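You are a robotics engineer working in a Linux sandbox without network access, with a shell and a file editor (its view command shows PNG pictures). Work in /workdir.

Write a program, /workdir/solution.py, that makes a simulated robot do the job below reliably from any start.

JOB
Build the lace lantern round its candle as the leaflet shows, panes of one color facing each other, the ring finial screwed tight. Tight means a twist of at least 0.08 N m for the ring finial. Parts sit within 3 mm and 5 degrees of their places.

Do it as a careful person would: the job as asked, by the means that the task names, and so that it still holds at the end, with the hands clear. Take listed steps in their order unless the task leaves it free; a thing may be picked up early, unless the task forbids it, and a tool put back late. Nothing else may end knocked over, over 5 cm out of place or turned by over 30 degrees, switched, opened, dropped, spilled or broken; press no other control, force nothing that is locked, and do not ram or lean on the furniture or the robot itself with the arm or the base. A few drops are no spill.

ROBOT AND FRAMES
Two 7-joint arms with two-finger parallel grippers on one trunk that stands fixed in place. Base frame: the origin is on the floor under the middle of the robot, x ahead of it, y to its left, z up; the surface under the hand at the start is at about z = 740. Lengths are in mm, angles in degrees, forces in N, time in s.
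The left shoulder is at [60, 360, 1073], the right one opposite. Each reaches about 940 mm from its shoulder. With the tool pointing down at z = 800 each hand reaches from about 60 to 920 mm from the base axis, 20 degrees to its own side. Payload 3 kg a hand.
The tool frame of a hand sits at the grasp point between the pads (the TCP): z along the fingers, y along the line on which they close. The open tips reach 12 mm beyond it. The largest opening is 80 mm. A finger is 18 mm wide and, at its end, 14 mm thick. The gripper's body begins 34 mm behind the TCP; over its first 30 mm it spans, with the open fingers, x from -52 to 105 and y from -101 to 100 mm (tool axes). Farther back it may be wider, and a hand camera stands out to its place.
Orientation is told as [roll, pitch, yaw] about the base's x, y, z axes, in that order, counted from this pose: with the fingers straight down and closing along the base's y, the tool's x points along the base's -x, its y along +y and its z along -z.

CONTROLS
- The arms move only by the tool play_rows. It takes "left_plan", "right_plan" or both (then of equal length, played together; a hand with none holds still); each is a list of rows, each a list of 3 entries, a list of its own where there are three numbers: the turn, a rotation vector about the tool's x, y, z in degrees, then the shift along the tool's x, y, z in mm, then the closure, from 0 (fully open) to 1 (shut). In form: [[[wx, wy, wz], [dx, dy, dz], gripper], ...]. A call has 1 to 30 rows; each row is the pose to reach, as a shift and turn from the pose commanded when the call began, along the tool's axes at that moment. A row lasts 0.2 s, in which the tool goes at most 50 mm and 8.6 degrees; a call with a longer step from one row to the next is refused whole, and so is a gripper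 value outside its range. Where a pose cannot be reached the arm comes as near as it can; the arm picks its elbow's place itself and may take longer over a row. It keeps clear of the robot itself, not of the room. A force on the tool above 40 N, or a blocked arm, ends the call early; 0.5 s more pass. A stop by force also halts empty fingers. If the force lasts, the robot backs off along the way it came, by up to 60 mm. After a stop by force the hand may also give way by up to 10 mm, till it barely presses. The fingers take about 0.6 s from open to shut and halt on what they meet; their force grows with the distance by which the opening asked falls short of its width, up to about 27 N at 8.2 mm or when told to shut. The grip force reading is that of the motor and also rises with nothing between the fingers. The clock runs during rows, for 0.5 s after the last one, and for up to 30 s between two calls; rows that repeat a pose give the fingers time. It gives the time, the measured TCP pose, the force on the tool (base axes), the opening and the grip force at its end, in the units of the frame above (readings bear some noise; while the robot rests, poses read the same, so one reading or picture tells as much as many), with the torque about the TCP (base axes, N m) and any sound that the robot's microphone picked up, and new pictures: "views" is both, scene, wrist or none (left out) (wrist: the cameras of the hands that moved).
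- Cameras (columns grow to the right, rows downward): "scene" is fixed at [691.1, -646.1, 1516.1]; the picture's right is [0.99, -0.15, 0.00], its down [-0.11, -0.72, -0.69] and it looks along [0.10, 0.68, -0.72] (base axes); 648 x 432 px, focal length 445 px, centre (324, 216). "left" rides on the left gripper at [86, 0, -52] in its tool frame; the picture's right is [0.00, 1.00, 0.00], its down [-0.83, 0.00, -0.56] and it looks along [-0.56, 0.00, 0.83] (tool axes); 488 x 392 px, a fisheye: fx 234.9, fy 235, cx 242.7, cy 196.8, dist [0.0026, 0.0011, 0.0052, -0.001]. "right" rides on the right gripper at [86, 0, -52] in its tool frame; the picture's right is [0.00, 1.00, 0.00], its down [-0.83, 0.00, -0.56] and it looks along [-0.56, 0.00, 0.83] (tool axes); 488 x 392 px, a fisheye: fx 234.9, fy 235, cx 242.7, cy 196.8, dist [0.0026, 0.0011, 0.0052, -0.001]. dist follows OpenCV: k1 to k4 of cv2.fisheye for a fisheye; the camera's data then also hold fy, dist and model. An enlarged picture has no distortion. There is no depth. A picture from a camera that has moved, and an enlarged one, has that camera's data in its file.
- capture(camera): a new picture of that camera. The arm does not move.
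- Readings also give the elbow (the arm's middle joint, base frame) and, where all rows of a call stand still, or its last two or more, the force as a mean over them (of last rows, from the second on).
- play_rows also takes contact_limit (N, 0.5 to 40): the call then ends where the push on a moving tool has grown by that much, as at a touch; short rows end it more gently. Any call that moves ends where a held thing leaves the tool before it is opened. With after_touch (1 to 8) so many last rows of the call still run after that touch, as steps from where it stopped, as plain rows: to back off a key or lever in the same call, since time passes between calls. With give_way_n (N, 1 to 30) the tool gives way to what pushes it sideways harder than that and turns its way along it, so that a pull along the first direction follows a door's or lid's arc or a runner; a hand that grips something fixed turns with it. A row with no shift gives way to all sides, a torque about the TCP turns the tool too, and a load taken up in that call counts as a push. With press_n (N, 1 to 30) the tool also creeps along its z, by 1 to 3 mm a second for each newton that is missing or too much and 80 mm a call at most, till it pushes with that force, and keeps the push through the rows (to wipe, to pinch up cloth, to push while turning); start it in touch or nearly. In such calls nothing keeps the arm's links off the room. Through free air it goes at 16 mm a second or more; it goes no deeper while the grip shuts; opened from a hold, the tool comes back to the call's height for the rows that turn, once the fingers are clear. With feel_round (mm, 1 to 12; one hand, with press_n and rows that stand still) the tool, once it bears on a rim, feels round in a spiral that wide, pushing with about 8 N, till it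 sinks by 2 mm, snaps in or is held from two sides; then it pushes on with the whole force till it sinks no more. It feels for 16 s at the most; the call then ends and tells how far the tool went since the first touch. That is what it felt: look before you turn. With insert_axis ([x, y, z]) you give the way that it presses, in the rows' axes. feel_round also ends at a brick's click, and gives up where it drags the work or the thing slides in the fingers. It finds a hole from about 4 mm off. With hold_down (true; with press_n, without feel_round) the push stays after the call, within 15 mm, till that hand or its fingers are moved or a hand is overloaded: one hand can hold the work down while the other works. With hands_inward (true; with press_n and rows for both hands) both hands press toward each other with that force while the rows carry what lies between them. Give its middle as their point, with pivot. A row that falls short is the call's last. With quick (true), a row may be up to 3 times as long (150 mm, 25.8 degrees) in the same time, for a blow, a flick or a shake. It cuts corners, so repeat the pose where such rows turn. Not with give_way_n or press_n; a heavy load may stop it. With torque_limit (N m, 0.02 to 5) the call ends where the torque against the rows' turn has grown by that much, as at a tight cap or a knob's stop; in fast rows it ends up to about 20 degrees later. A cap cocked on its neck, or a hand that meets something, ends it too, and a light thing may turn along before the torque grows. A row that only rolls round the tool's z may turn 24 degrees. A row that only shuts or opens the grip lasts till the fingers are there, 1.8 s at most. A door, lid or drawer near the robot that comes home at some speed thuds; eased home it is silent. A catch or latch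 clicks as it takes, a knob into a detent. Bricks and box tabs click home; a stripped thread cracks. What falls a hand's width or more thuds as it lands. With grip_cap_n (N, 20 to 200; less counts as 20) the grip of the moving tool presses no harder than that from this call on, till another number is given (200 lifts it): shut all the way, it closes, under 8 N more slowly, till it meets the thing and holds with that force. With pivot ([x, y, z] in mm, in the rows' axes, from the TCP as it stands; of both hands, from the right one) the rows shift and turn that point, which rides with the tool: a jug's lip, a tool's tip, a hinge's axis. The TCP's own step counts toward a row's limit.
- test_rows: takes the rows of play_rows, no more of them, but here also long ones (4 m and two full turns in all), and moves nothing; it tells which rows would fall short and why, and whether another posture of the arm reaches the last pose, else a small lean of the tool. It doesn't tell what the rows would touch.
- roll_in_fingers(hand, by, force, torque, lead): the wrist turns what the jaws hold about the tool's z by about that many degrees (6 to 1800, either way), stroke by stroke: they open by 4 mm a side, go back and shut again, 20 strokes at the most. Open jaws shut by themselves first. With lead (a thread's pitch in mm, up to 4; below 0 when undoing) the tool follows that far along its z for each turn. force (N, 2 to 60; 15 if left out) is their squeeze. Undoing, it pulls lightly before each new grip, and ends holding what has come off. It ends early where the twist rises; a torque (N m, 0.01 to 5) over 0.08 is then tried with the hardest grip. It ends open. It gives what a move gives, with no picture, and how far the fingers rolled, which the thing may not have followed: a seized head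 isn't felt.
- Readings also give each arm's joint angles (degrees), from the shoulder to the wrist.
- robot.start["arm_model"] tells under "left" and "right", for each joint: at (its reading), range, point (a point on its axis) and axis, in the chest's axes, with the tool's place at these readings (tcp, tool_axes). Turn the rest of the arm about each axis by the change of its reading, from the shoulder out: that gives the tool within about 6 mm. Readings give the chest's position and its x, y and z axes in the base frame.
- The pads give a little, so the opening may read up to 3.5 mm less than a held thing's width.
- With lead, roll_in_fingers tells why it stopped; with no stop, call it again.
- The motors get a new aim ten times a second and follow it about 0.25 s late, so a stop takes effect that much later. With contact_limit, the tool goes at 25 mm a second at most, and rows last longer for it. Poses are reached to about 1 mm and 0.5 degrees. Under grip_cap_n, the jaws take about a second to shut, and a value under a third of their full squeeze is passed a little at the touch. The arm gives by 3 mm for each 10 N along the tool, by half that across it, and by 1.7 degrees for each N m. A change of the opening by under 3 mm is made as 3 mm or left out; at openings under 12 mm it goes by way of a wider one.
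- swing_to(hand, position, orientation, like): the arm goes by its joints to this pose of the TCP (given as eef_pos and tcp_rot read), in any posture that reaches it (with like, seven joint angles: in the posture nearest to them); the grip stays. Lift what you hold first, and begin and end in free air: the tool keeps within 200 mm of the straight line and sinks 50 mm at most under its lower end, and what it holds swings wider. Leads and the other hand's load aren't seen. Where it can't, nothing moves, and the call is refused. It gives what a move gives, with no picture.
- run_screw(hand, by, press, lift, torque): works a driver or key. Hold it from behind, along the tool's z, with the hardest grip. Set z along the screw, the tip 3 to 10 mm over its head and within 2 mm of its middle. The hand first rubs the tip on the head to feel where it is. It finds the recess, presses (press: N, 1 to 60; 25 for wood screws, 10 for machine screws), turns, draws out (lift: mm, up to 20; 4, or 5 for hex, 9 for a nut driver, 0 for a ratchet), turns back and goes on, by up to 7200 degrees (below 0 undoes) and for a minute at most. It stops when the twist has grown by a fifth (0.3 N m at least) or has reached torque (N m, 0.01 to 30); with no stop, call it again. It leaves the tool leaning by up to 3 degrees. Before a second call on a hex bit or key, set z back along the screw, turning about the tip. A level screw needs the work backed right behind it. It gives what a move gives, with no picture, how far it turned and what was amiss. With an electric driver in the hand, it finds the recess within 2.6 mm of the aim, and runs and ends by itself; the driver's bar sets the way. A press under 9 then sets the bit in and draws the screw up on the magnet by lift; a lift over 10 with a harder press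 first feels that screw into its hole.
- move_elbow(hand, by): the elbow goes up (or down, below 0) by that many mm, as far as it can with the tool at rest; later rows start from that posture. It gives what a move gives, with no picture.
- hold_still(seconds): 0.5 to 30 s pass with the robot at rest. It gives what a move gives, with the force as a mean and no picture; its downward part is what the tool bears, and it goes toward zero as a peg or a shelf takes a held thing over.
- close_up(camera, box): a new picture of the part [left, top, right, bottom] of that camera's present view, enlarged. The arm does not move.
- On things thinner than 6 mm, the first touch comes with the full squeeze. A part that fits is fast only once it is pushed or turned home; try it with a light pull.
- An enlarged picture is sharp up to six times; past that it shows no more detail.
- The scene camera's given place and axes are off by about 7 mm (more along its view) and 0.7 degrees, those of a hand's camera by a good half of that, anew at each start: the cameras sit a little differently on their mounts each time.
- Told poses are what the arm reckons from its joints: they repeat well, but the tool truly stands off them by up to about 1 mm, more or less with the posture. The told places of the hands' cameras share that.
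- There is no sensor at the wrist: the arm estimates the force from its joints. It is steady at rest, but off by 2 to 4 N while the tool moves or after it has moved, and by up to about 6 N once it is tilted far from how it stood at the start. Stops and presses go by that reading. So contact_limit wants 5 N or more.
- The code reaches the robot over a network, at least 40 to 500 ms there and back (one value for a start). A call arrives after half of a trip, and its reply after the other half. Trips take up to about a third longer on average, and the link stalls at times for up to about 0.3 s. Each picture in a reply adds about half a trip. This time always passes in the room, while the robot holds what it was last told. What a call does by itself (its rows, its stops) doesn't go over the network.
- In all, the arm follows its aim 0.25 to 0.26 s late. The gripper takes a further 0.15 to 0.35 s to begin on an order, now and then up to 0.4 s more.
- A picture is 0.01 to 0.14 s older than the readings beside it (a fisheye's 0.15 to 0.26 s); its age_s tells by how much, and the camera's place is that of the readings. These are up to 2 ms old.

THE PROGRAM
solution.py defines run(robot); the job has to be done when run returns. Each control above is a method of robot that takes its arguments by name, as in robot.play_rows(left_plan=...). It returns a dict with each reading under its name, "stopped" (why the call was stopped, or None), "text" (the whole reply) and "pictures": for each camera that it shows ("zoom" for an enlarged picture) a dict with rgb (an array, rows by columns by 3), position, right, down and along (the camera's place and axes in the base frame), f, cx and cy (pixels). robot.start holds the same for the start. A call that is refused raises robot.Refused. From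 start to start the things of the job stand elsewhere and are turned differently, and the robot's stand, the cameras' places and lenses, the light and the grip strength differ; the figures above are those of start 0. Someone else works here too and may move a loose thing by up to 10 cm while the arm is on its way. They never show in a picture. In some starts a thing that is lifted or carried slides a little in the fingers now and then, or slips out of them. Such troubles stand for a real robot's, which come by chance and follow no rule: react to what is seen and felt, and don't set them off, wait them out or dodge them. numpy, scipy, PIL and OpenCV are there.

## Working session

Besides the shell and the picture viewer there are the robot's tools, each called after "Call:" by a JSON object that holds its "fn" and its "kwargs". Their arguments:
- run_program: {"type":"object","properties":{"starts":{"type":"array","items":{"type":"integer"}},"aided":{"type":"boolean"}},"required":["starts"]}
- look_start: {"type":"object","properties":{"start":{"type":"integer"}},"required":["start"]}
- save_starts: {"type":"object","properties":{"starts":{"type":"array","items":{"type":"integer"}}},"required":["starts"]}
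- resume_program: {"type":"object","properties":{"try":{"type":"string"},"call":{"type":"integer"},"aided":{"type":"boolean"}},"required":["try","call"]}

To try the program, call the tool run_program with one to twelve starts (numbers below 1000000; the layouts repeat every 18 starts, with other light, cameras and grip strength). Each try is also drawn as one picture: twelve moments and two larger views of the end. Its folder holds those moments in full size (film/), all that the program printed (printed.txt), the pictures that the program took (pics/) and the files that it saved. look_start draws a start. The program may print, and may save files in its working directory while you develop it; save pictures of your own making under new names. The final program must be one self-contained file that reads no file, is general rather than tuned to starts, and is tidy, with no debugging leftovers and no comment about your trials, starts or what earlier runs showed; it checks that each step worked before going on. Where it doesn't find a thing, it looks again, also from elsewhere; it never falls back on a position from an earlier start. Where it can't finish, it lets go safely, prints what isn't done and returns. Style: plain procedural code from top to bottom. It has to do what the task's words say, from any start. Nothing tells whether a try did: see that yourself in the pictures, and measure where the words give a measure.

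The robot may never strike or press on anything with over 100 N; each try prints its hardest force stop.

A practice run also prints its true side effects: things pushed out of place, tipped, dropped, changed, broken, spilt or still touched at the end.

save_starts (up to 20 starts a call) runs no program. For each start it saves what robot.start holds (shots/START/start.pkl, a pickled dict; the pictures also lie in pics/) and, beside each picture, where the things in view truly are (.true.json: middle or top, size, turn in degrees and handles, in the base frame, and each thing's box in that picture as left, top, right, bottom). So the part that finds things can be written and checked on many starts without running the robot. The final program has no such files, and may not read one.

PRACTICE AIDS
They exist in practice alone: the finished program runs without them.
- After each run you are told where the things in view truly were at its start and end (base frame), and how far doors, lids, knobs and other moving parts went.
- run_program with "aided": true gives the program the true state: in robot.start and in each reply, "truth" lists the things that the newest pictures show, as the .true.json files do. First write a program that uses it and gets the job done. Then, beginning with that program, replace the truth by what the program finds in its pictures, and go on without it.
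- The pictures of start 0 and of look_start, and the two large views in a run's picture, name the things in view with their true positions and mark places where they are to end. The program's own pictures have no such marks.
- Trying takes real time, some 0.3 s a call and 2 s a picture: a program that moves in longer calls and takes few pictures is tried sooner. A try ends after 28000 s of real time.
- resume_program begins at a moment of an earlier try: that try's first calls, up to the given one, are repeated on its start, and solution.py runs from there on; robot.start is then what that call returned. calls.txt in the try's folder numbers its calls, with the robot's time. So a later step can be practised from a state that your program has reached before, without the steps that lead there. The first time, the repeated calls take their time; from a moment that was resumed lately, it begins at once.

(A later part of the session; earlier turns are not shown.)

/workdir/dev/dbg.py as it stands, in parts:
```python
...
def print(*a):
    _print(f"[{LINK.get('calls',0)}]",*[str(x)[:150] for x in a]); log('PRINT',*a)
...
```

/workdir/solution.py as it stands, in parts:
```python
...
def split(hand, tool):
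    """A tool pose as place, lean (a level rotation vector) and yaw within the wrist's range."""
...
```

Call:
{"fn": "run_program", "kwargs": {"starts": [124,125,126,127,128,129,130,131,132,133,134,135], "aided": false}}

```text
start 124: the program ran to its end; ended at 712 s after 455 calls; force stops 0; side effects: none; picture: runs/048_start124/film.png
truly, at the start (base frame, mm): lantern plinth middle [730.0, 21.0, 750.0], turned -48.0 degrees; candle socket middle [844.0, -195.0, 755.0], turned -5.0 degrees; votive candle middle [735.0, 335.0, 764.0], turned -154.0 degrees; grooved post middle [701.0, 259.0, 814.0], turned -73.0 degrees; grooved post middle [652.0, 244.0, 814.0], turned -73.0 degrees; grooved post middle [602.0, 228.0, 814.0], turned -73.0 degrees; grooved post middle [553.0, 212.0, 814.0], turned -73.0 degrees; pink lace pane middle [705.0, -314.0, 799.0], turned -79.0 degrees; teal lace pane middle [654.0, -324.0, 799.0], turned -79.0 degrees; teal lace pane middle [756.0, -304.0, 799.0], turned -79.0 degrees; pink lace pane middle [807.0, -294.0, 799.0], turned -79.0 degrees; crown frame middle [601.0, 132.0, 749.0], turned -77.0 degrees; lantern roof middle [656.0, -176.0, 770.0], turned -83.0 degrees; ring finial middle [573.0, -59.0, 747.0], turned 126.0 degrees; post stand middle [627.0, 236.0, 751.0], turned 17.0 degrees; pane stand middle [733.0, -309.0, 750.0], turned 11.0 degrees
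truly, at the end (base frame, mm): lantern plinth middle [663.0, -31.0, 750.0], turned -112.0 degrees; candle socket middle [662.0, -31.0, 761.0], turned 36.0 degrees; votive candle middle [663.0, -31.0, 774.0], turned -129.0 degrees; grooved post middle [686.0, -86.0, 814.0], turned -112.0 degrees; grooved post middle [718.0, -8.0, 814.0], turned 158.0 degrees; grooved post middle [640.0, 23.0, 814.0], turned 158.0 degrees; grooved post middle [608.0, -55.0, 814.0], turned 158.0 degrees; pink lace pane middle [624.0, -15.0, 814.0], turned -112.0 degrees; teal lace pane middle [679.0, 8.0, 814.0], turned -22.0 degrees; teal lace pane middle [647.0, -70.0, 814.0], turned -22.0 degrees; pink lace pane middle [702.0, -47.0, 814.0], turned -112.0 degrees; crown frame middle [663.0, -31.0, 879.0], turned -112.0 degrees; lantern roof middle [663.0, -31.0, 909.0], turned -113.0 degrees; ring finial middle [663.0, -31.0, 953.0], turned 58.0 degrees; pane stand middle [733.0, -309.0, 750.0], turned 11.0 degrees; lace frill middle [778.0, -553.0, 745.0], turned -79.0 degrees
The lantern is built and its finial is tight.

start 125: the program ran to its end; ended at 767 s after 465 calls; force stops 0; side effects: none; picture: runs/048_start125/film.png
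truly, at the start (base frame, mm): lantern plinth middle [755.0, 26.0, 750.0], turned -65.0 degrees; candle socket middle [854.0, -84.0, 755.0], turned 31.0 degrees; votive candle middle [598.0, 45.0, 764.0], turned 2.0 degrees; grooved post middle [776.0, 378.0, 814.0], turned -79.0 degrees; grooved post middle [725.0, 368.0, 814.0], turned -79.0 degrees; grooved post middle [674.0, 358.0, 814.0], turned -79.0 degrees; grooved post middle [623.0, 348.0, 814.0], turned -79.0 degrees; pink lace pane middle [762.0, -273.0, 799.0], turned -78.0 degrees; teal lace pane middle [711.0, -284.0, 799.0], turned -78.0 degrees; teal lace pane middle [813.0, -263.0, 799.0], turned -78.0 degrees; pink lace pane middle [863.0, -252.0, 799.0], turned -78.0 degrees; crown frame middle [639.0, 175.0, 749.0], turned -74.0 degrees; lantern roof middle [692.0, -141.0, 770.0], turned -83.0 degrees; ring finial middle [637.0, -22.0, 747.0], turned 89.0 degrees; post stand middle [700.0, 363.0, 751.0], turned 11.0 degrees; purple satin spool middle [535.0, 614.0, 774.0], turned 11.0 degrees
truly, at the end (base frame, mm): lantern plinth middle [696.0, 3.0, 750.0], turned -142.0 degrees; candle socket middle [695.0, 3.0, 761.0], turned -54.0 degrees; votive candle middle [695.0, 3.0, 774.0], turned -172.0 degrees; grooved post middle [689.0, -56.0, 814.0], turned -52.0 degrees; grooved post middle [754.0, -4.0, 814.0], turned 128.0 degrees; grooved post middle [702.0, 62.0, 814.0], turned 128.0 degrees; grooved post middle [637.0, 10.0, 814.0], turned 128.0 degrees; pink lace pane middle [722.0, -30.0, 814.0], turned 39.0 degrees; teal lace pane middle [662.0, -23.0, 814.0], turned -51.0 degrees; teal lace pane middle [729.0, 29.0, 814.0], turned -51.0 degrees; pink lace pane middle [669.0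, 36.0, 814.0], turned 39.0 degrees; crown frame middle [695.0, 3.0, 879.0], turned -52.0 degrees; lantern roof middle [695.0, 3.0, 909.0], turned -143.0 degrees; ring finial middle [695.0, 3.0, 953.0], turned 28.0 degrees; post stand middle [700.0, 363.0, 751.0], turned 11.0 degrees; leaf pair middle [737.0, -585.0, 745.0], turned -84.0 degrees
The lantern is built and its finial is tight.

start 126: the program ran to its end; ended at 688 s after 440 calls; force stops 0; side effects: none; picture: runs/048_start126/film.png
truly, at the start (base frame, mm): lantern plinth middle [769.0, -31.0, 750.0], turned -68.0 degrees; candle socket middle [878.0, -217.0, 755.0], turned -27.0 degrees; votive candle middle [789.0, 136.0, 764.0], turned 160.0 degrees; grooved post middle [796.0, 253.0, 814.0], turned -89.0 degrees; grooved post middle [744.0, 252.0, 814.0], turned -89.0 degrees; grooved post middle [692.0, 251.0, 814.0], turned -89.0 degrees; grooved post middle [640.0, 250.0, 814.0], turned -89.0 degrees; pink lace pane middle [765.0, -337.0, 799.0], turned -104.0 degrees; teal lace pane middle [715.0, -325.0, 799.0], turned -104.0 degrees; teal lace pane middle [816.0, -349.0, 799.0], turned -104.0 degrees; pink lace pane middle [866.0, -362.0, 799.0], turned -104.0 degrees; crown frame middle [639.0, 104.0, 749.0], turned -74.0 degrees; lantern roof middle [686.0, -206.0, 770.0], turned -82.0 degrees; ring finial middle [607.0, -38.0, 747.0], turned -113.0 degrees; pane stand middle [793.0, -344.0, 750.0], turned -14.0 degrees; post stand middle [718.0, 252.0, 751.0], turned 1.0 degrees
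truly, at the end (base frame, mm): lantern plinth middle [656.0, -52.0, 750.0], turned -104.0 degrees; candle socket middle [656.0, -52.0, 761.0], turned 34.0 degrees; votive candle middle [656.0, -51.0, 774.0], turned -15.0 degrees; grooved post middle [687.0, -103.0, 814.0], turned 165.0 degrees; grooved post middle [707.0, -21.0, 814.0], turned 166.0 degrees; grooved post middle [626.0, -1.0, 814.0], turned 165.0 degrees; grooved post middle [605.0, -82.0, 814.0], turned 166.0 degrees; pink lace pane middle [616.0, -41.0, 814.0], turned 76.0 degrees; teal lace pane middle [667.0, -11.0, 814.0], turned 166.0 degrees; teal lace pane middle [646.0, -92.0, 814.0], turned 166.0 degrees; pink lace pane middle [698.0, -62.0, 814.0], turned 76.0 degrees; crown frame middle [657.0, -51.0, 879.0], turned -14.0 degrees; lantern roof middle [656.0, -52.0, 909.0], turned -105.0 degrees; ring finial middle [656.0, -52.0, 953.0], turned 84.0 degrees; purple satin spool middle [535.0, 544.0, 774.0], turned 11.0 degrees; pane stand middle [793.0, -344.0, 750.0], turned -14.0 degrees
The lantern is built and its finial is tight.

start 127: the program ran to its end; ended at 966 s after 540 calls; force stops 0; side effects: none; picture: runs/048_start127/film.png
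truly, at the start (base frame, mm): lantern plinth middle [782.0, -78.0, 750.0], turned -79.0 degrees; candle socket middle [847.0, -219.0, 755.0], turned -72.0 degrees; votive candle middle [900.0, 195.0, 764.0], turned 59.0 degrees; grooved post middle [705.0, 131.0, 814.0], turned -111.0 degrees; grooved post middle [656.0, 149.0, 814.0], turned -111.0 degrees; grooved post middle [608.0, 168.0, 814.0], turned -111.0 degrees; grooved post middle [559.0, 187.0, 814.0], turned -111.0 degrees; pink lace pane middle [743.0, -420.0, 799.0], turned -77.0 degrees; teal lace pane middle [692.0, -431.0, 799.0], turned -77.0 degrees; teal lace pane middle [794.0, -408.0, 799.0], turned -77.0 degrees; pink lace pane middle [844.0, -396.0, 799.0], turned -77.0 degrees; crown frame middle [639.0, 34.0, 749.0], turned -74.0 degrees; lantern roof middle [692.0, -282.0, 770.0], turned -83.0 degrees; ring finial middle [812.0, 114.0, 747.0], turned -16.0 degrees; post stand middle [632.0, 159.0, 751.0], turned -21.0 degrees; pane stand middle [771.0, -413.0, 750.0], turned 13.0 degrees
truly, at the end (base frame, mm): lantern plinth middle [648.0, -100.0, 750.0], turned -18.0 degrees; candle socket middle [647.0, -100.0, 761.0], turned -45.0 degrees; votive candle middle [647.0, -100.0, 774.0], turned -6.0 degrees; grooved post middle [700.0, -73.0, 814.0], turned -18.0 degrees; grooved post middle [620.0, -47.0, 814.0], turned -18.0 degrees; grooved post middle [595.0, -127.0, 814.0], turned -18.0 degrees; grooved post middle [675.0, -153.0, 814.0], turned 162.0 degrees; pink lace pane middle [607.0, -87.0, 814.0], turned -107.0 degrees; teal lace pane middle [660.0, -60.0, 814.0], turned -17.0 degrees; teal lace pane middle [635.0, -140.0, 814.0], turned -17.0 degrees; pink lace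 pane middle [687.0, -113.0, 814.0], turned -107.0 degrees; crown frame middle [648.0, -100.0, 879.0], turned -108.0 degrees; lantern roof middle [648.0, -100.0, 909.0], turned -19.0 degrees; ring finial middle [648.0, -100.0, 953.0], turned 32.0 degrees; purple satin spool middle [535.0, 473.0, 774.0], turned 11.0 degrees; pane stand middle [771.0, -413.0, 750.0], turned 13.0 degrees
Setback with the plinth: the right hand was stopped on its way: stopped in row 8 (right hand): the held thing left the tool; the commanded pose is now the measured one.
Setback with the plinth: the plinth is not where it should be.
The lantern is built and its finial is tight.

start 128: the program ran to its end; ended at 846 s after 450 calls; force stops 0; side effects: none; picture: runs/048_start128/film.png
truly, at the start (base frame, mm): lantern plinth middle [791.0, -119.0, 750.0], turned -111.0 degrees; candle socket middle [879.0, -254.0, 755.0], turned -59.0 degrees; votive candle middle [810.0, 133.0, 764.0], turned -31.0 degrees; grooved post middle [775.0, 226.0, 814.0], turned -84.0 degrees; grooved post middle [723.0, 220.0, 814.0], turned -84.0 degrees; grooved post middle [672.0, 215.0, 814.0], turned -84.0 degrees; grooved post middle [620.0, 209.0, 814.0], turned -84.0 degrees; pink lace pane middle [759.0, -415.0, 799.0], turned -85.0 degrees; teal lace pane middle [707.0, -420.0, 799.0], turned -85.0 degrees; teal lace pane middle [810.0, -410.0, 799.0], turned -85.0 degrees; pink lace pane middle [862.0, -406.0, 799.0], turned -85.0 degrees; crown frame middle [639.0, 34.0, 749.0], turned -74.0 degrees; lantern roof middle [686.0, -275.0, 770.0], turned -86.0 degrees; ring finial middle [603.0, -126.0, 747.0], turned -114.0 degrees; post stand middle [697.0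, 218.0, 751.0], turned 6.0 degrees; pane stand middle [787.0, -413.0, 750.0], turned 5.0 degrees
truly, at the end (base frame, mm): lantern plinth middle [648.0, -101.0, 750.0], turned -99.0 degrees; candle socket middle [648.0, -101.0, 761.0], turned -13.0 degrees; votive candle middle [648.0, -100.0, 774.0], turned -107.0 degrees; grooved post middle [683.0, -149.0, 814.0], turned 171.0 degrees; grooved post middle [600.0, -136.0, 814.0], turned 170.0 degrees; grooved post middle [613.0, -53.0, 814.0], turned 170.0 degrees; grooved post middle [696.0, -66.0, 814.0], turned 170.0 degrees; pink lace pane middle [689.0, -108.0, 814.0], turned -99.0 degrees; teal lace pane middle [655.0, -59.0, 814.0], turned -9.0 degrees; teal lace pane middle [641.0, -143.0, 814.0], turned -9.0 degrees; pink lace pane middle [606.0, -94.0, 814.0], turned -99.0 degrees; crown frame middle [648.0, -101.0, 879.0], turned -100.0 degrees; lantern roof middle [648.0, -101.0, 909.0], turned -101.0 degrees; ring finial middle [648.0, -101.0, 953.0], turned 80.0 degrees; purple satin spool middle [535.0, 473.0, 774.0], turned 11.0 degrees; red satin spool middle [525.0, 526.0, 774.0], turned -169.0 degrees
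The lantern is built and its finial is tight.

start 129: the program ran to its end; ended at 748 s after 449 calls; force stops 0; side effects: none; picture: runs/048_start129/film.png
truly, at the start (base frame, mm): lantern plinth middle [767.0, -117.0, 750.0], turned -47.0 degrees; candle socket middle [851.0, -227.0, 755.0], turned 78.0 degrees; votive candle middle [792.0, 133.0, 764.0], turned 34.0 degrees; grooved post middle [735.0, 186.0, 814.0], turned -65.0 degrees; grooved post middle [688.0, 164.0, 814.0], turned -65.0 degrees; grooved post middle [640.0, 142.0, 814.0], turned -65.0 degrees; grooved post middle [593.0, 120.0, 814.0], turned -65.0 degrees; pink lace pane middle [783.0, -421.0, 799.0], turned -54.0 degrees; teal lace pane middle [741.0, -451.0, 799.0], turned -54.0 degrees; teal lace pane middle [825.0, -390.0, 799.0], turned -54.0 degrees; pink lace pane middle [867.0, -359.0, 799.0], turned -54.0 degrees; crown frame middle [663.0, 42.0, 749.0], turned -43.0 degrees; lantern roof middle [693.0, -276.0, 770.0], turned -63.0 degrees; ring finial middle [610.0, -173.0, 747.0], turned -22.0 degrees; post stand middle [664.0, 153.0, 751.0], turned 25.0 degrees; purple satin spool middle [535.0, 473.0, 774.0], turned 11.0 degrees
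truly, at the end (base frame, mm): lantern plinth middle [647.0, -118.0, 750.0], turned -17.0 degrees; candle socket middle [647.0, -118.0, 761.0], turned 72.0 degrees; votive candle middle [648.0, -117.0, 774.0], turned 129.0 degrees; grooved post middle [675.0, -170.0, 814.0], turned -107.0 degrees; grooved post middle [595.0, -146.0, 814.0], turned 163.0 degrees; grooved post middle [619.0, -65.0, 814.0], turned 163.0 degrees; grooved post middle [699.0, -90.0, 814.0], turned 163.0 degrees; pink lace pane middle [607.0, -106.0, 814.0], turned -106.0 degrees; teal lace pane middle [659.0, -77.0, 814.0], turned -16.0 degrees; teal lace pane middle [634.0, -158.0, 814.0], turned -17.0 degrees; pink lace pane middle [687.0, -131.0, 814.0], turned -106.0 degrees; crown frame middle [647.0, -118.0, 879.0], turned -17.0 degrees; lantern roof middle [647.0, -118.0, 909.0], turned -108.0 degrees; ring finial middle [647.0, -118.0, 953.0], turned 31.0 degrees; purple satin spool middle [535.0, 473.0, 774.0], turned 11.0 degrees; red satin spool middle [525.0, 526.0, 774.0], turned -169.0 degrees
The lantern is built and its finial is tight.

start 130: the program ran to its end; ended at 913 s after 460 calls; force stops 0; side effects: none; picture: runs/048_start130/film.png
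truly, at the start (base frame, mm): lantern plinth middle [800.0, -132.0, 750.0], turned -97.0 degrees; candle socket middle [874.0, -278.0, 755.0], turned 177.0 degrees; votive candle middle [790.0, 99.0, 764.0], turned 23.0 degrees; grooved post middle [754.0, 195.0, 814.0], turned -85.0 degrees; grooved post middle [702.0, 190.0, 814.0], turned -85.0 degrees; grooved post middle [650.0, 186.0, 814.0], turned -85.0 degrees; grooved post middle [598.0, 181.0, 814.0], turned -85.0 degrees; pink lace pane middle [754.0, -419.0, 799.0], turned -82.0 degrees; teal lace pane middle [703.0, -425.0, 799.0], turned -82.0 degrees; teal lace pane middle [806.0, -412.0, 799.0], turned -82.0 degrees; pink lace pane middle [858.0, -405.0, 799.0], turned -82.0 degrees; crown frame middle [635.0, 57.0, 749.0], turned -57.0 degrees; lantern roof middle [686.0, -256.0, 770.0], turned -88.0 degrees; ring finial middle [632.0, -142.0, 747.0], turned 64.0 degrees; post stand middle [676.0, 188.0, 751.0], turned 5.0 degrees; purple satin spool middle [535.0, 473.0, 774.0], turned 11.0 degrees
truly, at the end (base frame, mm): lantern plinth middle [650.0, -100.0, 750.0], turned -97.0 degrees; candle socket middle [650.0, -100.0, 761.0], turned 78.0 degrees; votive candle middle [649.0, -100.0, 774.0], turned 122.0 degrees; grooved post middle [686.0, -147.0, 814.0], turned 172.0 degrees; grooved post middle [603.0, -136.0, 814.0], turned 172.0 degrees; grooved post middle [614.0, -52.0, 814.0], turned 172.0 degrees; grooved post middle [697.0, -64.0, 814.0], turned 172.0 degrees; pink lace pane middle [608.0, -94.0, 814.0], turned -97.0 degrees; teal lace pane middle [656.0, -58.0, 814.0], turned -8.0 degrees; teal lace pane middle [645.0, -142.0, 814.0], turned -7.0 degrees; pink lace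 pane middle [692.0, -106.0, 814.0], turned -97.0 degrees; crown frame middle [650.0, -100.0, 879.0], turned -8.0 degrees; lantern roof middle [650.0, -100.0, 909.0], turned -98.0 degrees; ring finial middle [650.0, -100.0, 953.0], turned 81.0 degrees; purple satin spool middle [535.0, 473.0, 774.0], turned 11.0 degrees; spool dowel middle [723.0, 578.0, 759.0], turned -52.0 degrees
The lantern is built and its finial is tight.

start 131: the program ran to its end; ended at 934 s after 478 calls; force stops 0; side effects: none; picture: runs/048_start131/film.png
truly, at the start (base frame, mm): lantern plinth middle [780.0, 19.0, 750.0], turned -44.0 degrees; candle socket middle [922.0, -137.0, 755.0], turned 11.0 degrees; votive candle middle [786.0, 236.0, 764.0], turned -64.0 degrees; grooved post middle [749.0, 353.0, 814.0], turned -84.0 degrees; grooved post middle [697.0, 348.0, 814.0], turned -84.0 degrees; grooved post middle [645.0, 342.0, 814.0], turned -84.0 degrees; grooved post middle [593.0, 337.0, 814.0], turned -84.0 degrees; pink lace pane middle [811.0, -268.0, 799.0], turned -111.0 degrees; teal lace pane middle [762.0, -249.0, 799.0], turned -111.0 degrees; teal lace pane middle [859.0, -287.0, 799.0], turned -111.0 degrees; pink lace pane middle [908.0, -305.0, 799.0], turned -111.0 degrees; crown frame middle [647.0, 168.0, 749.0], turned -96.0 degrees; lantern roof middle [701.0, -84.0, 770.0], turned -46.0 degrees; ring finial middle [611.0, -30.0, 747.0], turned -93.0 degrees; post stand middle [671.0, 345.0, 751.0], turned 6.0 degrees
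truly, at the end (base frame, mm): lantern plinth middle [695.0, 12.0, 750.0], turned -16.0 degrees; candle socket middle [695.0, 12.0, 761.0], turned 40.0 degrees; votive candle middle [695.0, 11.0, 774.0], turned 129.0 degrees; grooved post middle [724.0, -40.0, 814.0], turned -106.0 degrees; grooved post middle [747.0, 41.0, 814.0], turned 164.0 degrees; grooved post middle [666.0, 64.0, 814.0], turned 164.0 degrees; grooved post middle [643.0, -17.0, 814.0], turned 164.0 degrees; pink lace pane middle [735.0, 0.0, 814.0], turned -106.0 degrees; teal lace pane middle [707.0, 52.0, 814.0], turned 164.0 degrees; teal lace pane middle [683.0, -29.0, 814.0], turned 163.0 degrees; pink lace pane middle [654.0, 23.0, 814.0], turned -106.0 degrees; crown frame middle [695.0, 12.0, 879.0], turned -106.0 degrees; lantern roof middle [695.0, 12.0, 909.0], turned -107.0 degrees; ring finial middle [695.0, 12.0, 953.0], turned 74.0 degrees; post stand middle [671.0, 345.0, 751.0], turned 6.0 degrees; leaf pair middle [737.0, -585.0, 745.0], turned -84.0 degrees
The lantern is built and its finial is tight.

start 132: the program ran to its end; ended at 882 s after 457 calls; force stops 0; side effects: none; picture: runs/048_start132/film.png
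truly, at the start (base frame, mm): lantern plinth middle [752.0, -44.0, 750.0], turned -67.0 degrees; candle socket middle [838.0, -146.0, 755.0], turned -66.0 degrees; votive candle middle [780.0, 257.0, 764.0], turned 169.0 degrees; grooved post middle [734.0, 190.0, 814.0], turned -102.0 degrees; grooved post middle [683.0, 201.0, 814.0], turned -102.0 degrees; grooved post middle [632.0, 211.0, 814.0], turned -102.0 degrees; grooved post middle [581.0, 222.0, 814.0], turned -102.0 degrees; pink lace pane middle [793.0, -327.0, 799.0], turned -104.0 degrees; teal lace pane middle [742.0, -314.0, 799.0], turned -104.0 degrees; teal lace pane middle [843.0, -339.0, 799.0], turned -104.0 degrees; pink lace pane middle [894.0, -351.0, 799.0], turned -104.0 degrees; crown frame middle [639.0, 104.0, 749.0], turned -74.0 degrees; lantern roof middle [672.0, -175.0, 770.0], turned -49.0 degrees; ring finial middle [794.0, 130.0, 747.0], turned -122.0 degrees; post stand middle [657.0, 206.0, 751.0], turned -12.0 degrees; purple satin spool middle [535.0, 544.0, 774.0], turned 11.0 degrees
truly, at the end (base frame, mm): lantern plinth middle [656.0, -35.0, 750.0], turned 168.0 degrees; candle socket middle [656.0, -35.0, 761.0], turned 130.0 degrees; votive candle middle [656.0, -35.0, 774.0], turned -174.0 degrees; grooved post middle [706.0, -3.0, 814.0], turned -12.0 degrees; grooved post middle [623.0, 14.0, 814.0], turned 168.0 degrees; grooved post middle [606.0, -68.0, 814.0], turned -12.0 degrees; grooved post middle [689.0, -85.0, 814.0], turned 77.0 degrees; pink lace pane middle [698.0, -44.0, 814.0], turned 79.0 degrees; teal lace pane middle [665.0, 6.0, 814.0], turned -12.0 degrees; teal lace pane middle [647.0, -76.0, 814.0], turned 168.0 degrees; pink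 lace pane middle [615.0, -26.0, 814.0], turned 78.0 degrees; crown frame middle [656.0, -35.0, 879.0], turned -102.0 degrees; lantern roof middle [656.0, -35.0, 909.0], turned -103.0 degrees; ring finial middle [656.0, -35.0, 953.0], turned 37.0 degrees; purple satin spool middle [535.0, 544.0, 774.0], turned 11.0 degrees; red satin spool middle [525.0, 597.0, 774.0], turned -169.0 degrees
Setback with the teal 0: the right hand was stopped on its way: stopped in row 5 (right hand): the held thing left the tool; the commanded pose is now the measured one.
The lantern is built and its finial is tight.

start 133: the program ran to its end; ended at 851 s after 465 calls; force stops 0; side effects: none; picture: runs/048_start133/film.png
truly, at the start (base frame, mm): lantern plinth middle [758.0, -46.0, 750.0], turned -61.0 degrees; candle socket middle [822.0, -157.0, 755.0], turned -50.0 degrees; votive candle middle [823.0, 190.0, 764.0], turned 42.0 degrees; grooved post middle [733.0, 261.0, 814.0], turned -114.0 degrees; grooved post middle [686.0, 282.0, 814.0], turned -114.0 degrees; grooved post middle [638.0, 304.0, 814.0], turned -114.0 degrees; grooved post middle [591.0, 325.0, 814.0], turned -114.0 degrees; pink lace pane middle [741.0, -350.0, 799.0], turned -79.0 degrees; teal lace pane middle [690.0, -360.0, 799.0], turned -79.0 degrees; teal lace pane middle [792.0, -340.0, 799.0], turned -79.0 degrees; pink lace pane middle [843.0, -330.0, 799.0], turned -79.0 degrees; crown frame middle [652.0, 80.0, 749.0], turned -51.0 degrees; lantern roof middle [692.0, -211.0, 770.0], turned -83.0 degrees; ring finial middle [596.0, -26.0, 747.0], turned -48.0 degrees; post stand middle [662.0, 293.0, 751.0], turned -24.0 degrees; pane stand middle [769.0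, -344.0, 750.0], turned 11.0 degrees
truly, at the end (base frame, mm): lantern plinth middle [656.0, -77.0, 750.0], turned -126.0 degrees; candle socket middle [656.0, -78.0, 761.0], turned -83.0 degrees; votive candle middle [656.0, -78.0, 774.0], turned -94.0 degrees; grooved post middle [715.0, -68.0, 814.0], turned 143.0 degrees; grooved post middle [647.0, -19.0, 814.0], turned 143.0 degrees; grooved post middle [597.0, -86.0, 814.0], turned 143.0 degrees; grooved post middle [665.0, -136.0, 814.0], turned -127.0 degrees; pink lace pane middle [622.0, -52.0, 814.0], turned -126.0 degrees; teal lace pane middle [681.0, -43.0, 814.0], turned -36.0 degrees; teal lace pane middle [631.0, -111.0, 814.0], turned -36.0 degrees; pink lace pane middle [690.0, -102.0, 814.0], turned -126.0 degrees; crown frame middle [656.0, -77.0, 879.0], turned 143.0 degrees; lantern roof middle [656.0, -77.0, 909.0], turned -128.0 degrees; ring finial middle [656.0, -77.0, 953.0], turned 24.0 degrees; purple satin spool middle [535.0, 544.0, 774.0], turned 11.0 degrees; pane stand middle [769.0, -344.0, 750.0], turned 11.0 degrees
Setback with the post 2: the left hand was stopped on its way: stopped in row 5 (left hand): the held thing left the tool; the commanded pose is now the measured one.
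The lantern is built and its finial is tight.

start 134: the program ran to its end; ended at 733 s after 454 calls; force stops 0; side effects: none; picture: runs/048_start134/film.png
truly, at the start (base frame, mm): lantern plinth middle [756.0, 1.0, 750.0], turned -102.0 degrees; candle socket middle [814.0, -153.0, 755.0], turned -50.0 degrees; votive candle middle [757.0, 220.0, 764.0], turned 76.0 degrees; grooved post middle [725.0, 343.0, 814.0], turned -71.0 degrees; grooved post middle [675.0, 327.0, 814.0], turned -71.0 degrees; grooved post middle [626.0, 310.0, 814.0], turned -71.0 degrees; grooved post middle [577.0, 293.0, 814.0], turned -71.0 degrees; pink lace pane middle [705.0, -314.0, 799.0], turned -79.0 degrees; teal lace pane middle [654.0, -324.0, 799.0], turned -79.0 degrees; teal lace pane middle [756.0, -304.0, 799.0], turned -79.0 degrees; pink lace pane middle [807.0, -294.0, 799.0], turned -79.0 degrees; crown frame middle [610.0, 148.0, 749.0], turned -85.0 degrees; lantern roof middle [627.0, -116.0, 770.0], turned 23.0 degrees; ring finial middle [581.0, -14.0, 747.0], turned -25.0 degrees; pane stand middle [733.0, -309.0, 750.0], turned 11.0 degrees; post stand middle [651.0, 318.0, 751.0], turned 19.0 degrees
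truly, at the end (base frame, mm): lantern plinth middle [672.0, 28.0, 750.0], turned -113.0 degrees; candle socket middle [672.0, 27.0, 761.0], turned -39.0 degrees; votive candle middle [672.0, 26.0, 774.0], turned -80.0 degrees; grooved post middle [727.0, 50.0, 814.0], turned 156.0 degrees; grooved post middle [650.0, 83.0, 814.0], turned 156.0 degrees; grooved post middle [694.0, -28.0, 814.0], turned 156.0 degrees; grooved post middle [617.0, 5.0, 814.0], turned 156.0 degrees; pink lace pane middle [711.0, 11.0, 814.0], turned -113.0 degrees; teal lace pane middle [689.0, 66.0, 814.0], turned -23.0 degrees; teal lace pane middle [655.0, -11.0, 814.0], turned -23.0 degrees; pink lace pane middle [633.0, 44.0, 814.0], turned -113.0 degrees; crown frame middle [672.0, 28.0, 879.0], turned -24.0 degrees; lantern roof middle [672.0, 27.0, 909.0], turned -24.0 degrees; ring finial middle [672.0, 27.0, 953.0], turned 46.0 degrees; post stand middle [651.0, 318.0, 751.0], turned 19.0 degrees; pane stand middle [733.0, -309.0, 750.0], turned 11.0 degrees
The lantern is built and its finial is tight.

start 135: the program ran to its end; ended at 710 s after 446 calls; force stops 0; side effects: none; picture: runs/048_start135/film.png
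truly, at the start (base frame, mm): lantern plinth middle [769.0, -80.0, 750.0], turned -73.0 degrees; candle socket middle [882.0, -280.0, 755.0], turned 131.0 degrees; votive candle middle [862.0, 236.0, 764.0], turned 6.0 degrees; grooved post middle [739.0, 267.0, 814.0], turned -40.0 degrees; grooved post middle [705.0, 227.0, 814.0], turned -40.0 degrees; grooved post middle [671.0, 188.0, 814.0], turned -40.0 degrees; grooved post middle [637.0, 148.0, 814.0], turned -40.0 degrees; pink lace pane middle [741.0, -420.0, 799.0], turned -79.0 degrees; teal lace pane middle [690.0, -430.0, 799.0], turned -79.0 degrees; teal lace pane middle [792.0, -410.0, 799.0], turned -79.0 degrees; pink lace pane middle [843.0, -400.0, 799.0], turned -79.0 degrees; crown frame middle [657.0, 51.0, 749.0], turned -65.0 degrees; lantern roof middle [685.0, -259.0, 770.0], turned -75.0 degrees; ring finial middle [603.0, -65.0, 747.0], turned 158.0 degrees; post stand middle [688.0, 207.0, 751.0], turned 50.0 degrees; pane stand middle [769.0, -415.0, 750.0], turned 11.0 degrees
truly, at the end (base frame, mm): lantern plinth middle [650.0, -101.0, 750.0], turned 171.0 degrees; candle socket middle [649.0, -101.0, 761.0], turned 29.0 degrees; votive candle middle [649.0, -101.0, 774.0], turned 73.0 degrees; grooved post middle [684.0, -149.0, 814.0], turned -100.0 degrees; grooved post middle [602.0, -135.0, 814.0], turned 170.0 degrees; grooved post middle [615.0, -52.0, 814.0], turned -10.0 degrees; grooved post middle [698.0, -66.0, 814.0], turned 170.0 degrees; pink lace pane middle [608.0, -94.0, 814.0], turned -99.0 degrees; teal lace pane middle [656.0, -59.0, 814.0], turned -9.0 degrees; teal lace pane middle [643.0, -142.0, 814.0], turned -9.0 degrees; pink lace pane middle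 [691.0, -108.0, 814.0], turned -99.0 degrees; crown frame middle [650.0, -101.0, 879.0], turned -100.0 degrees; lantern roof middle [650.0, -101.0, 909.0], turned -101.0 degrees; ring finial middle [650.0, -101.0, 953.0], turned 80.0 degrees; purple satin spool middle [535.0, 473.0, 774.0], turned 11.0 degrees; pane stand middle [768.0, -415.0, 750.0], turned 11.0 degrees
The lantern is built and its finial is tight.
```

```bash
cd /workdir; cp solution.py dev/clean_048.py; cmp solution.py runs/048_start135/solution.py && echo same; cat > /tmp/m.py <<'EOF'
import numpy as np
# plinth, socket, candle, 4 posts, pink, teal, teal, pink, frame, roof, finial: x, y, turn (true end states as reported)
E={124:"663 -31 -112;662 -31 0;663 -31 0;686 -86 -112;718 -8 158;640 23 158;608 -55 158;624 -15 -112;679 8 -22;647 -70 -22;702 -47 -112;663 -31 -112;663 -31 -113;663 -31 0",
125:"696 3 -142;695 3 0;695 3 0;689 -56 -52;754 -4 128;702 62 128;637 10 128;722 -30 39;662 -23 -51;729 29 -51;669 36 39;695 3 -52;695 3 -143;695 3 0",
126:"656 -52 -104;656 -52 0;656 -51 0;687 -103 165;707 -21 166;626 -1 165;605 -82 166;616 -41 76;667 -11 166;646 -92 166;698 -62 76;657 -51 -14;656 -52 -105;656 -52 0",
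127:"648 -100 -18;647 -100 0;647 -100 0;700 -73 -18;620 -47 -18;595 -127 -18;675 -153 162;607 -87 -107;660 -60 -17;635 -140 -17;687 -113 -107;648 -100 -108;648 -100 -19;648 -100 0",
128:"648 -101 -99;648 -101 0;648 -100 0;683 -149 171;600 -136 170;613 -53 170;696 -66 170;689 -108 -99;655 -59 -9;641 -143 -9;606 -94 -99;648 -101 -100;648 -101 -101;648 -101 0",
129:"647 -118 -17;647 -118 0;648 -117 0;675 -170 -107;595 -146 163;619 -65 163;699 -90 163;607 -106 -106;659 -77 -16;634 -158 -17;687 -131 -106;647 -118 -17;647 -118 -108;647 -118 0",
130:"650 -100 -97;650 -100 0;649 -100 0;686 -147 172;603 -136 172;614 -52 172;697 -64 172;608 -94 -97;656 -58 -8;645 -142 -7;692 -106 -97;650 -100 -8;650 -100 -98;650 -100 0",
131:"695 12 -16;695 12 0;695 11 0;724 -40 -106;747 41 164;666 64 164;643 -17 164;735 0 -106;707 52 164;683 -29 163;654 23 -106;695 12 -106;695 12 -107;695 12 0",
132:"656 -35 168;656 -35 0;656 -35 0;706 -3 -12;623 14 168;606 -68 -12;689 -85 77;698 -44 79;665 6 -12;647 -76 168;615 -26 78;656 -35 -102;656 -35 -103;656 -35 0",
133:"656 -77 -126;656 -78 0;656 -78 0;715 -68 143;647 -19 143;597 -86 143;665 -136 -127;622 -52 -126;681 -43 -36;631 -111 -36;690 -102 -126;656 -77 143;656 -77 -128;656 -77 0",
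134:"672 28 -113;672 27 0;672 26 0;727 50 156;650 83 156;694 -28 156;617 5 156;711 11 -113;689 66 -23;655 -11 -23;633 44 -113;672 28 -24;672 27 -24;672 27 0",
135:"650 -101 171;649 -101 0;649 -101 0;684 -149 -100;602 -135 170;615 -52 -10;698 -66 170;608 -94 -99;656 -59 -9;643 -142 -9;691 -108 -99;650 -101 -100;650 -101 -101;650 -101 0"}
for s,t in E.items():
    a=np.array([r.split() for r in t.split(';')],float); z=((a[:,0]-a[0,0])+1j*(a[:,1]-a[0,1]))*np.exp(-1j*np.radians(a[0,2]))
    q=1j**np.arange(4); seats=[0]*3+[42+42j]*4+[42]*4+[0]*3
    d=[abs(p-k*q).min() for p,k in zip(z,seats)]; ang=abs((a[:,2]-a[0,2]+45)%90-45)[3:13]
    print(s,'worst mm %.1f deg %.0f'%(max(d),ang.max()),'colours opposite',abs(z[7]+z[10])<4 and abs(z[8]+z[9])<4)
EOF
python3 /tmp/m.py; grep -n -i "open(\|pickle\|truth\|debug\|TODO\|start [0-9]\|layout\|trial" solution.py; grep -n "print(" solution.py; grep -n "#" solution.py | grep -v -- "-----" | cut -c1-150; python3 - <<'EOF'
import ast,re
s=open('/workdir/solution.py').read(); t=ast.parse(s)
names=[n.name for n in t.body if isinstance(n,ast.FunctionDef)]+[x.id for n in t.body if isinstance(n,ast.Assign) for g in n.targets for x in ast.walk(g) if isinstance(x,ast.Name)]
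print('unused:',[n for n in set(names) if len(re.findall(r'\b'+n+r'\b',s))<2])
EOF
```

```text
same
124 worst mm 1.0 deg 1 colours opposite True
125 worst mm 1.2 deg 1 colours opposite True
126 worst mm 1.4 deg 1 colours opposite True
127 worst mm 1.1 deg 1 colours opposite True
128 worst mm 1.0 deg 2 colours opposite True
129 worst mm 1.4 deg 1 colours opposite True
130 worst mm 1.3 deg 1 colours opposite True
131 worst mm 1.0 deg 1 colours opposite True
132 worst mm 1.0 deg 1 colours opposite True
133 worst mm 1.0 deg 2 colours opposite True
134 worst mm 2.0 deg 1 colours opposite True
135 worst mm 1.0 deg 2 colours opposite True
1427:        print("The %s camera could not be checked against its fingers." % hand)
1986:            print("Setback with the %s: %s." % (name, trouble))
2005:                print("In clearing the %s hand: %s." % (hand, trouble))
2021:        print("The lantern is built and its finial is tight.")
2024:        print("Stopped: %s. Not fitted: %s." % (trouble, ", ".join(undone)))
24:MISHAPS = (Trouble, ValueError, QhullError)     # a picture that shows nothing of use ends in one of the last two
78:# A model holds edge samples (point, tangent, radius of a round outline) and convex solids.
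234:SLENDER = ("post", "teal", "pink")    # the parts that come in racks and are the same at both ends
259:LINK = {}                              # the robot and its latest readings
260:AT = {}                                # where each tool is
261:OPENING = {}                           # the opening last asked of each gripper
262:BIAS = {}                              # what a pose reading lacks to agree with the camera's place
263:WORLD = {}                             # the pose of each thing found
264:SEATED = {}                            # the parts in place, each with its seat on the plinth
265:HELD = {}                              # for a hand that holds a part: its name and its pose in the tool frame
266:GRIPPED = {}                           # the width of what each hand gripped last
267:ROUTE = {}                             # for each part: where it was taken from, then where it was going
268:TRIED = []                             # the grasps used so far on parts that were not parked: name, hand, grasp
383:LENS = {}                              # each hand camera's fisheye data
384:EYE = {}                               # each hand camera's true pose on its tool
424:TINT = {}                              # the mat's colour in each hand's camera
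425:MAT = {}                               # the outline of the mat
906:MOVABLE = {"frame": 90, "roof": 70, "socket": 40, "candle": 40, "finial": 15}      # with the bother of moving each
907:LEEWAY = {"least": 5.0}                # the least room and reach that a planned move must have to spare
908:STEEP = 50                             # the lean up to which a part is taken by its top
988:GRIPS = {                              # width gripped, opening to come with, pads' middle on the part, yaw step, leans
998:SIDE_GRIPS = {                         # for a part that lies: width, opening, places along it, TCP's heights over them
1264:SURE, CERTAIN = 0.3, 0.6               # the scores from which a thing counts as seen, and as beyond doubt
1652:FITS = {                               # seats on the plinth, what forms them, and above a seat: mouth and letting go
1837:PLAY = 4.5                             # how far the roof turns before the plinth follows
unused: ['run']
```

View /workdir/runs/048_start132/film.png

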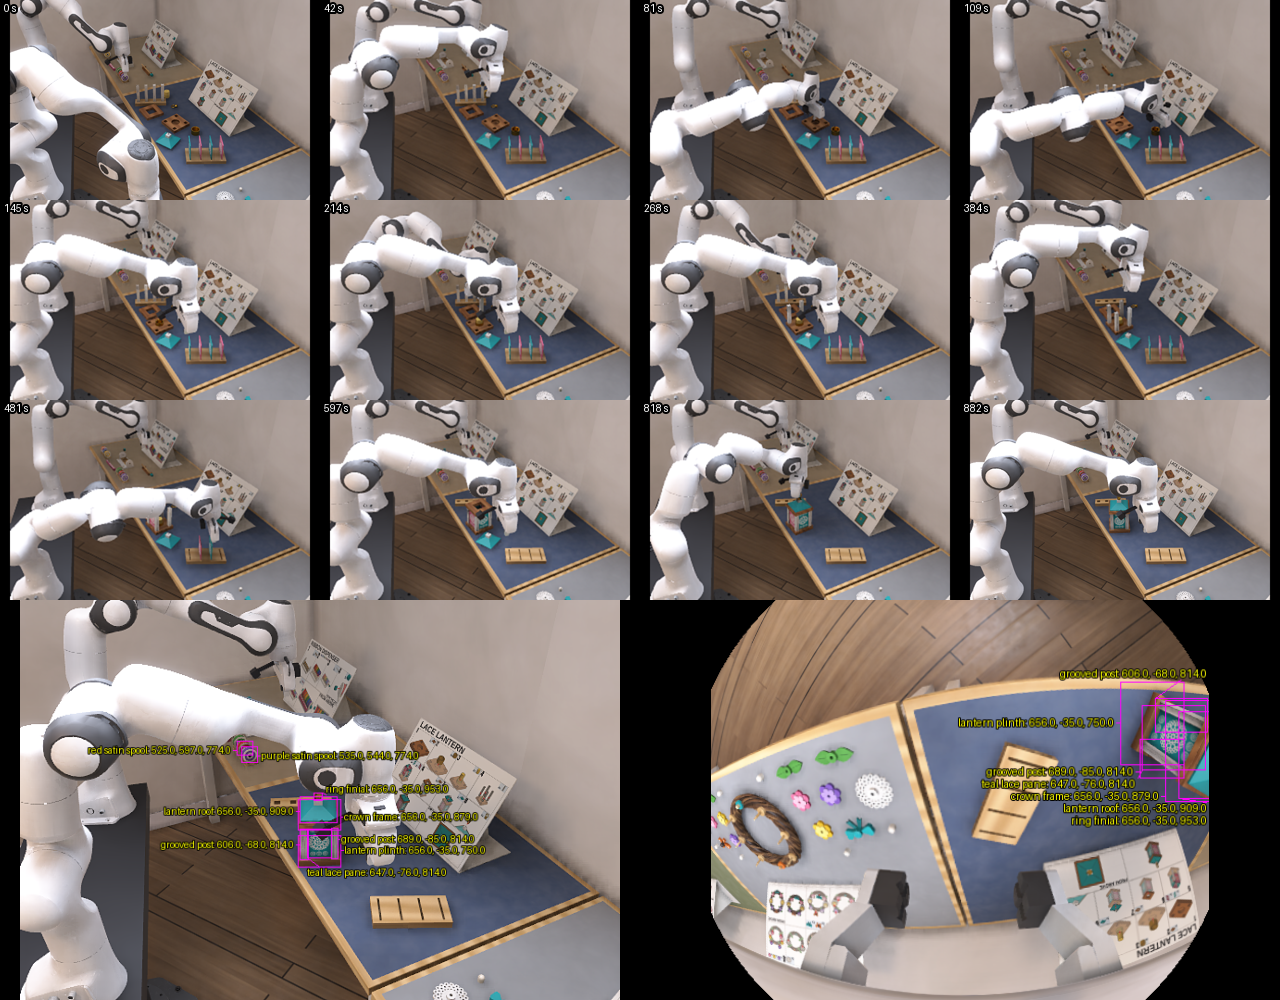

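Call:
{"fn": "run_program", "kwargs": {"starts": [120], "aided": true}}

```text
start 120: the program ran to its end; ended at 864 s after 484 calls; force stops 0; side effects: none; picture: runs/049_start120/film.png
truly, at the start (base frame, mm): lantern plinth middle [737.0, 57.0, 750.0], turned 55.0 degrees; candle socket middle [847.0, -30.0, 755.0], turned 49.0 degrees; votive candle middle [762.0, 306.0, 764.0], turned 129.0 degrees; grooved post middle [744.0, 397.0, 814.0], turned -76.0 degrees; grooved post middle [693.0, 385.0, 814.0], turned -76.0 degrees; grooved post middle [643.0, 373.0, 814.0], turned -76.0 degrees; grooved post middle [592.0, 360.0, 814.0], turned -76.0 degrees; pink lace pane middle [759.0, -205.0, 799.0], turned -83.0 degrees; teal lace pane middle [707.0, -211.0, 799.0], turned -83.0 degrees; teal lace pane middle [810.0, -198.0, 799.0], turned -83.0 degrees; pink lace pane middle [862.0, -191.0, 799.0], turned -83.0 degrees; crown frame middle [640.0, 243.0, 749.0], turned -55.0 degrees; lantern roof middle [665.0, -81.0, 770.0], turned -42.0 degrees; ring finial middle [613.0, 32.0, 747.0], turned 127.0 degrees; post stand middle [668.0, 379.0, 751.0], turned 14.0 degrees; leaf pair middle [737.0, -514.0, 745.0], turned -84.0 degrees
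truly, at the end (base frame, mm): lantern plinth middle [656.0, 76.0, 750.0], turned 68.0 degrees; votive candle middle [656.0, 77.0, 774.0], turned -28.0 degrees; grooved post middle [710.0, 99.0, 814.0], turned 157.0 degrees; grooved post middle [633.0, 131.0, 814.0], turned 157.0 degrees; grooved post middle [679.0, 22.0, 814.0], turned 157.0 degrees; grooved post middle [601.0, 53.0, 814.0], turned 157.0 degrees; pink lace pane middle [695.0, 60.0, 814.0], turned 68.0 degrees; teal lace pane middle [640.0, 37.0, 814.0], turned -22.0 degrees; teal lace pane middle [672.0, 115.0, 814.0], turned -22.0 degrees; pink lace pane middle [617.0, 92.0, 814.0], turned 68.0 degrees; crown frame middle [656.0, 76.0, 879.0], turned -22.0 degrees; lantern roof middle [656.0, 76.0, 909.0], turned -114.0 degrees; ring finial middle [656.0, 76.0, 953.0], turned 46.0 degrees; post stand middle [668.0, 379.0, 751.0], turned 14.0 degrees; leaf pair middle [737.0, -514.0, 745.0], turned -84.0 degrees; lace frill middle [813.0, -447.0, 745.0], turned -79.0 degrees
Setback with the candle: the candle is not where it should be.
The lantern is built and its finial is tight.
```

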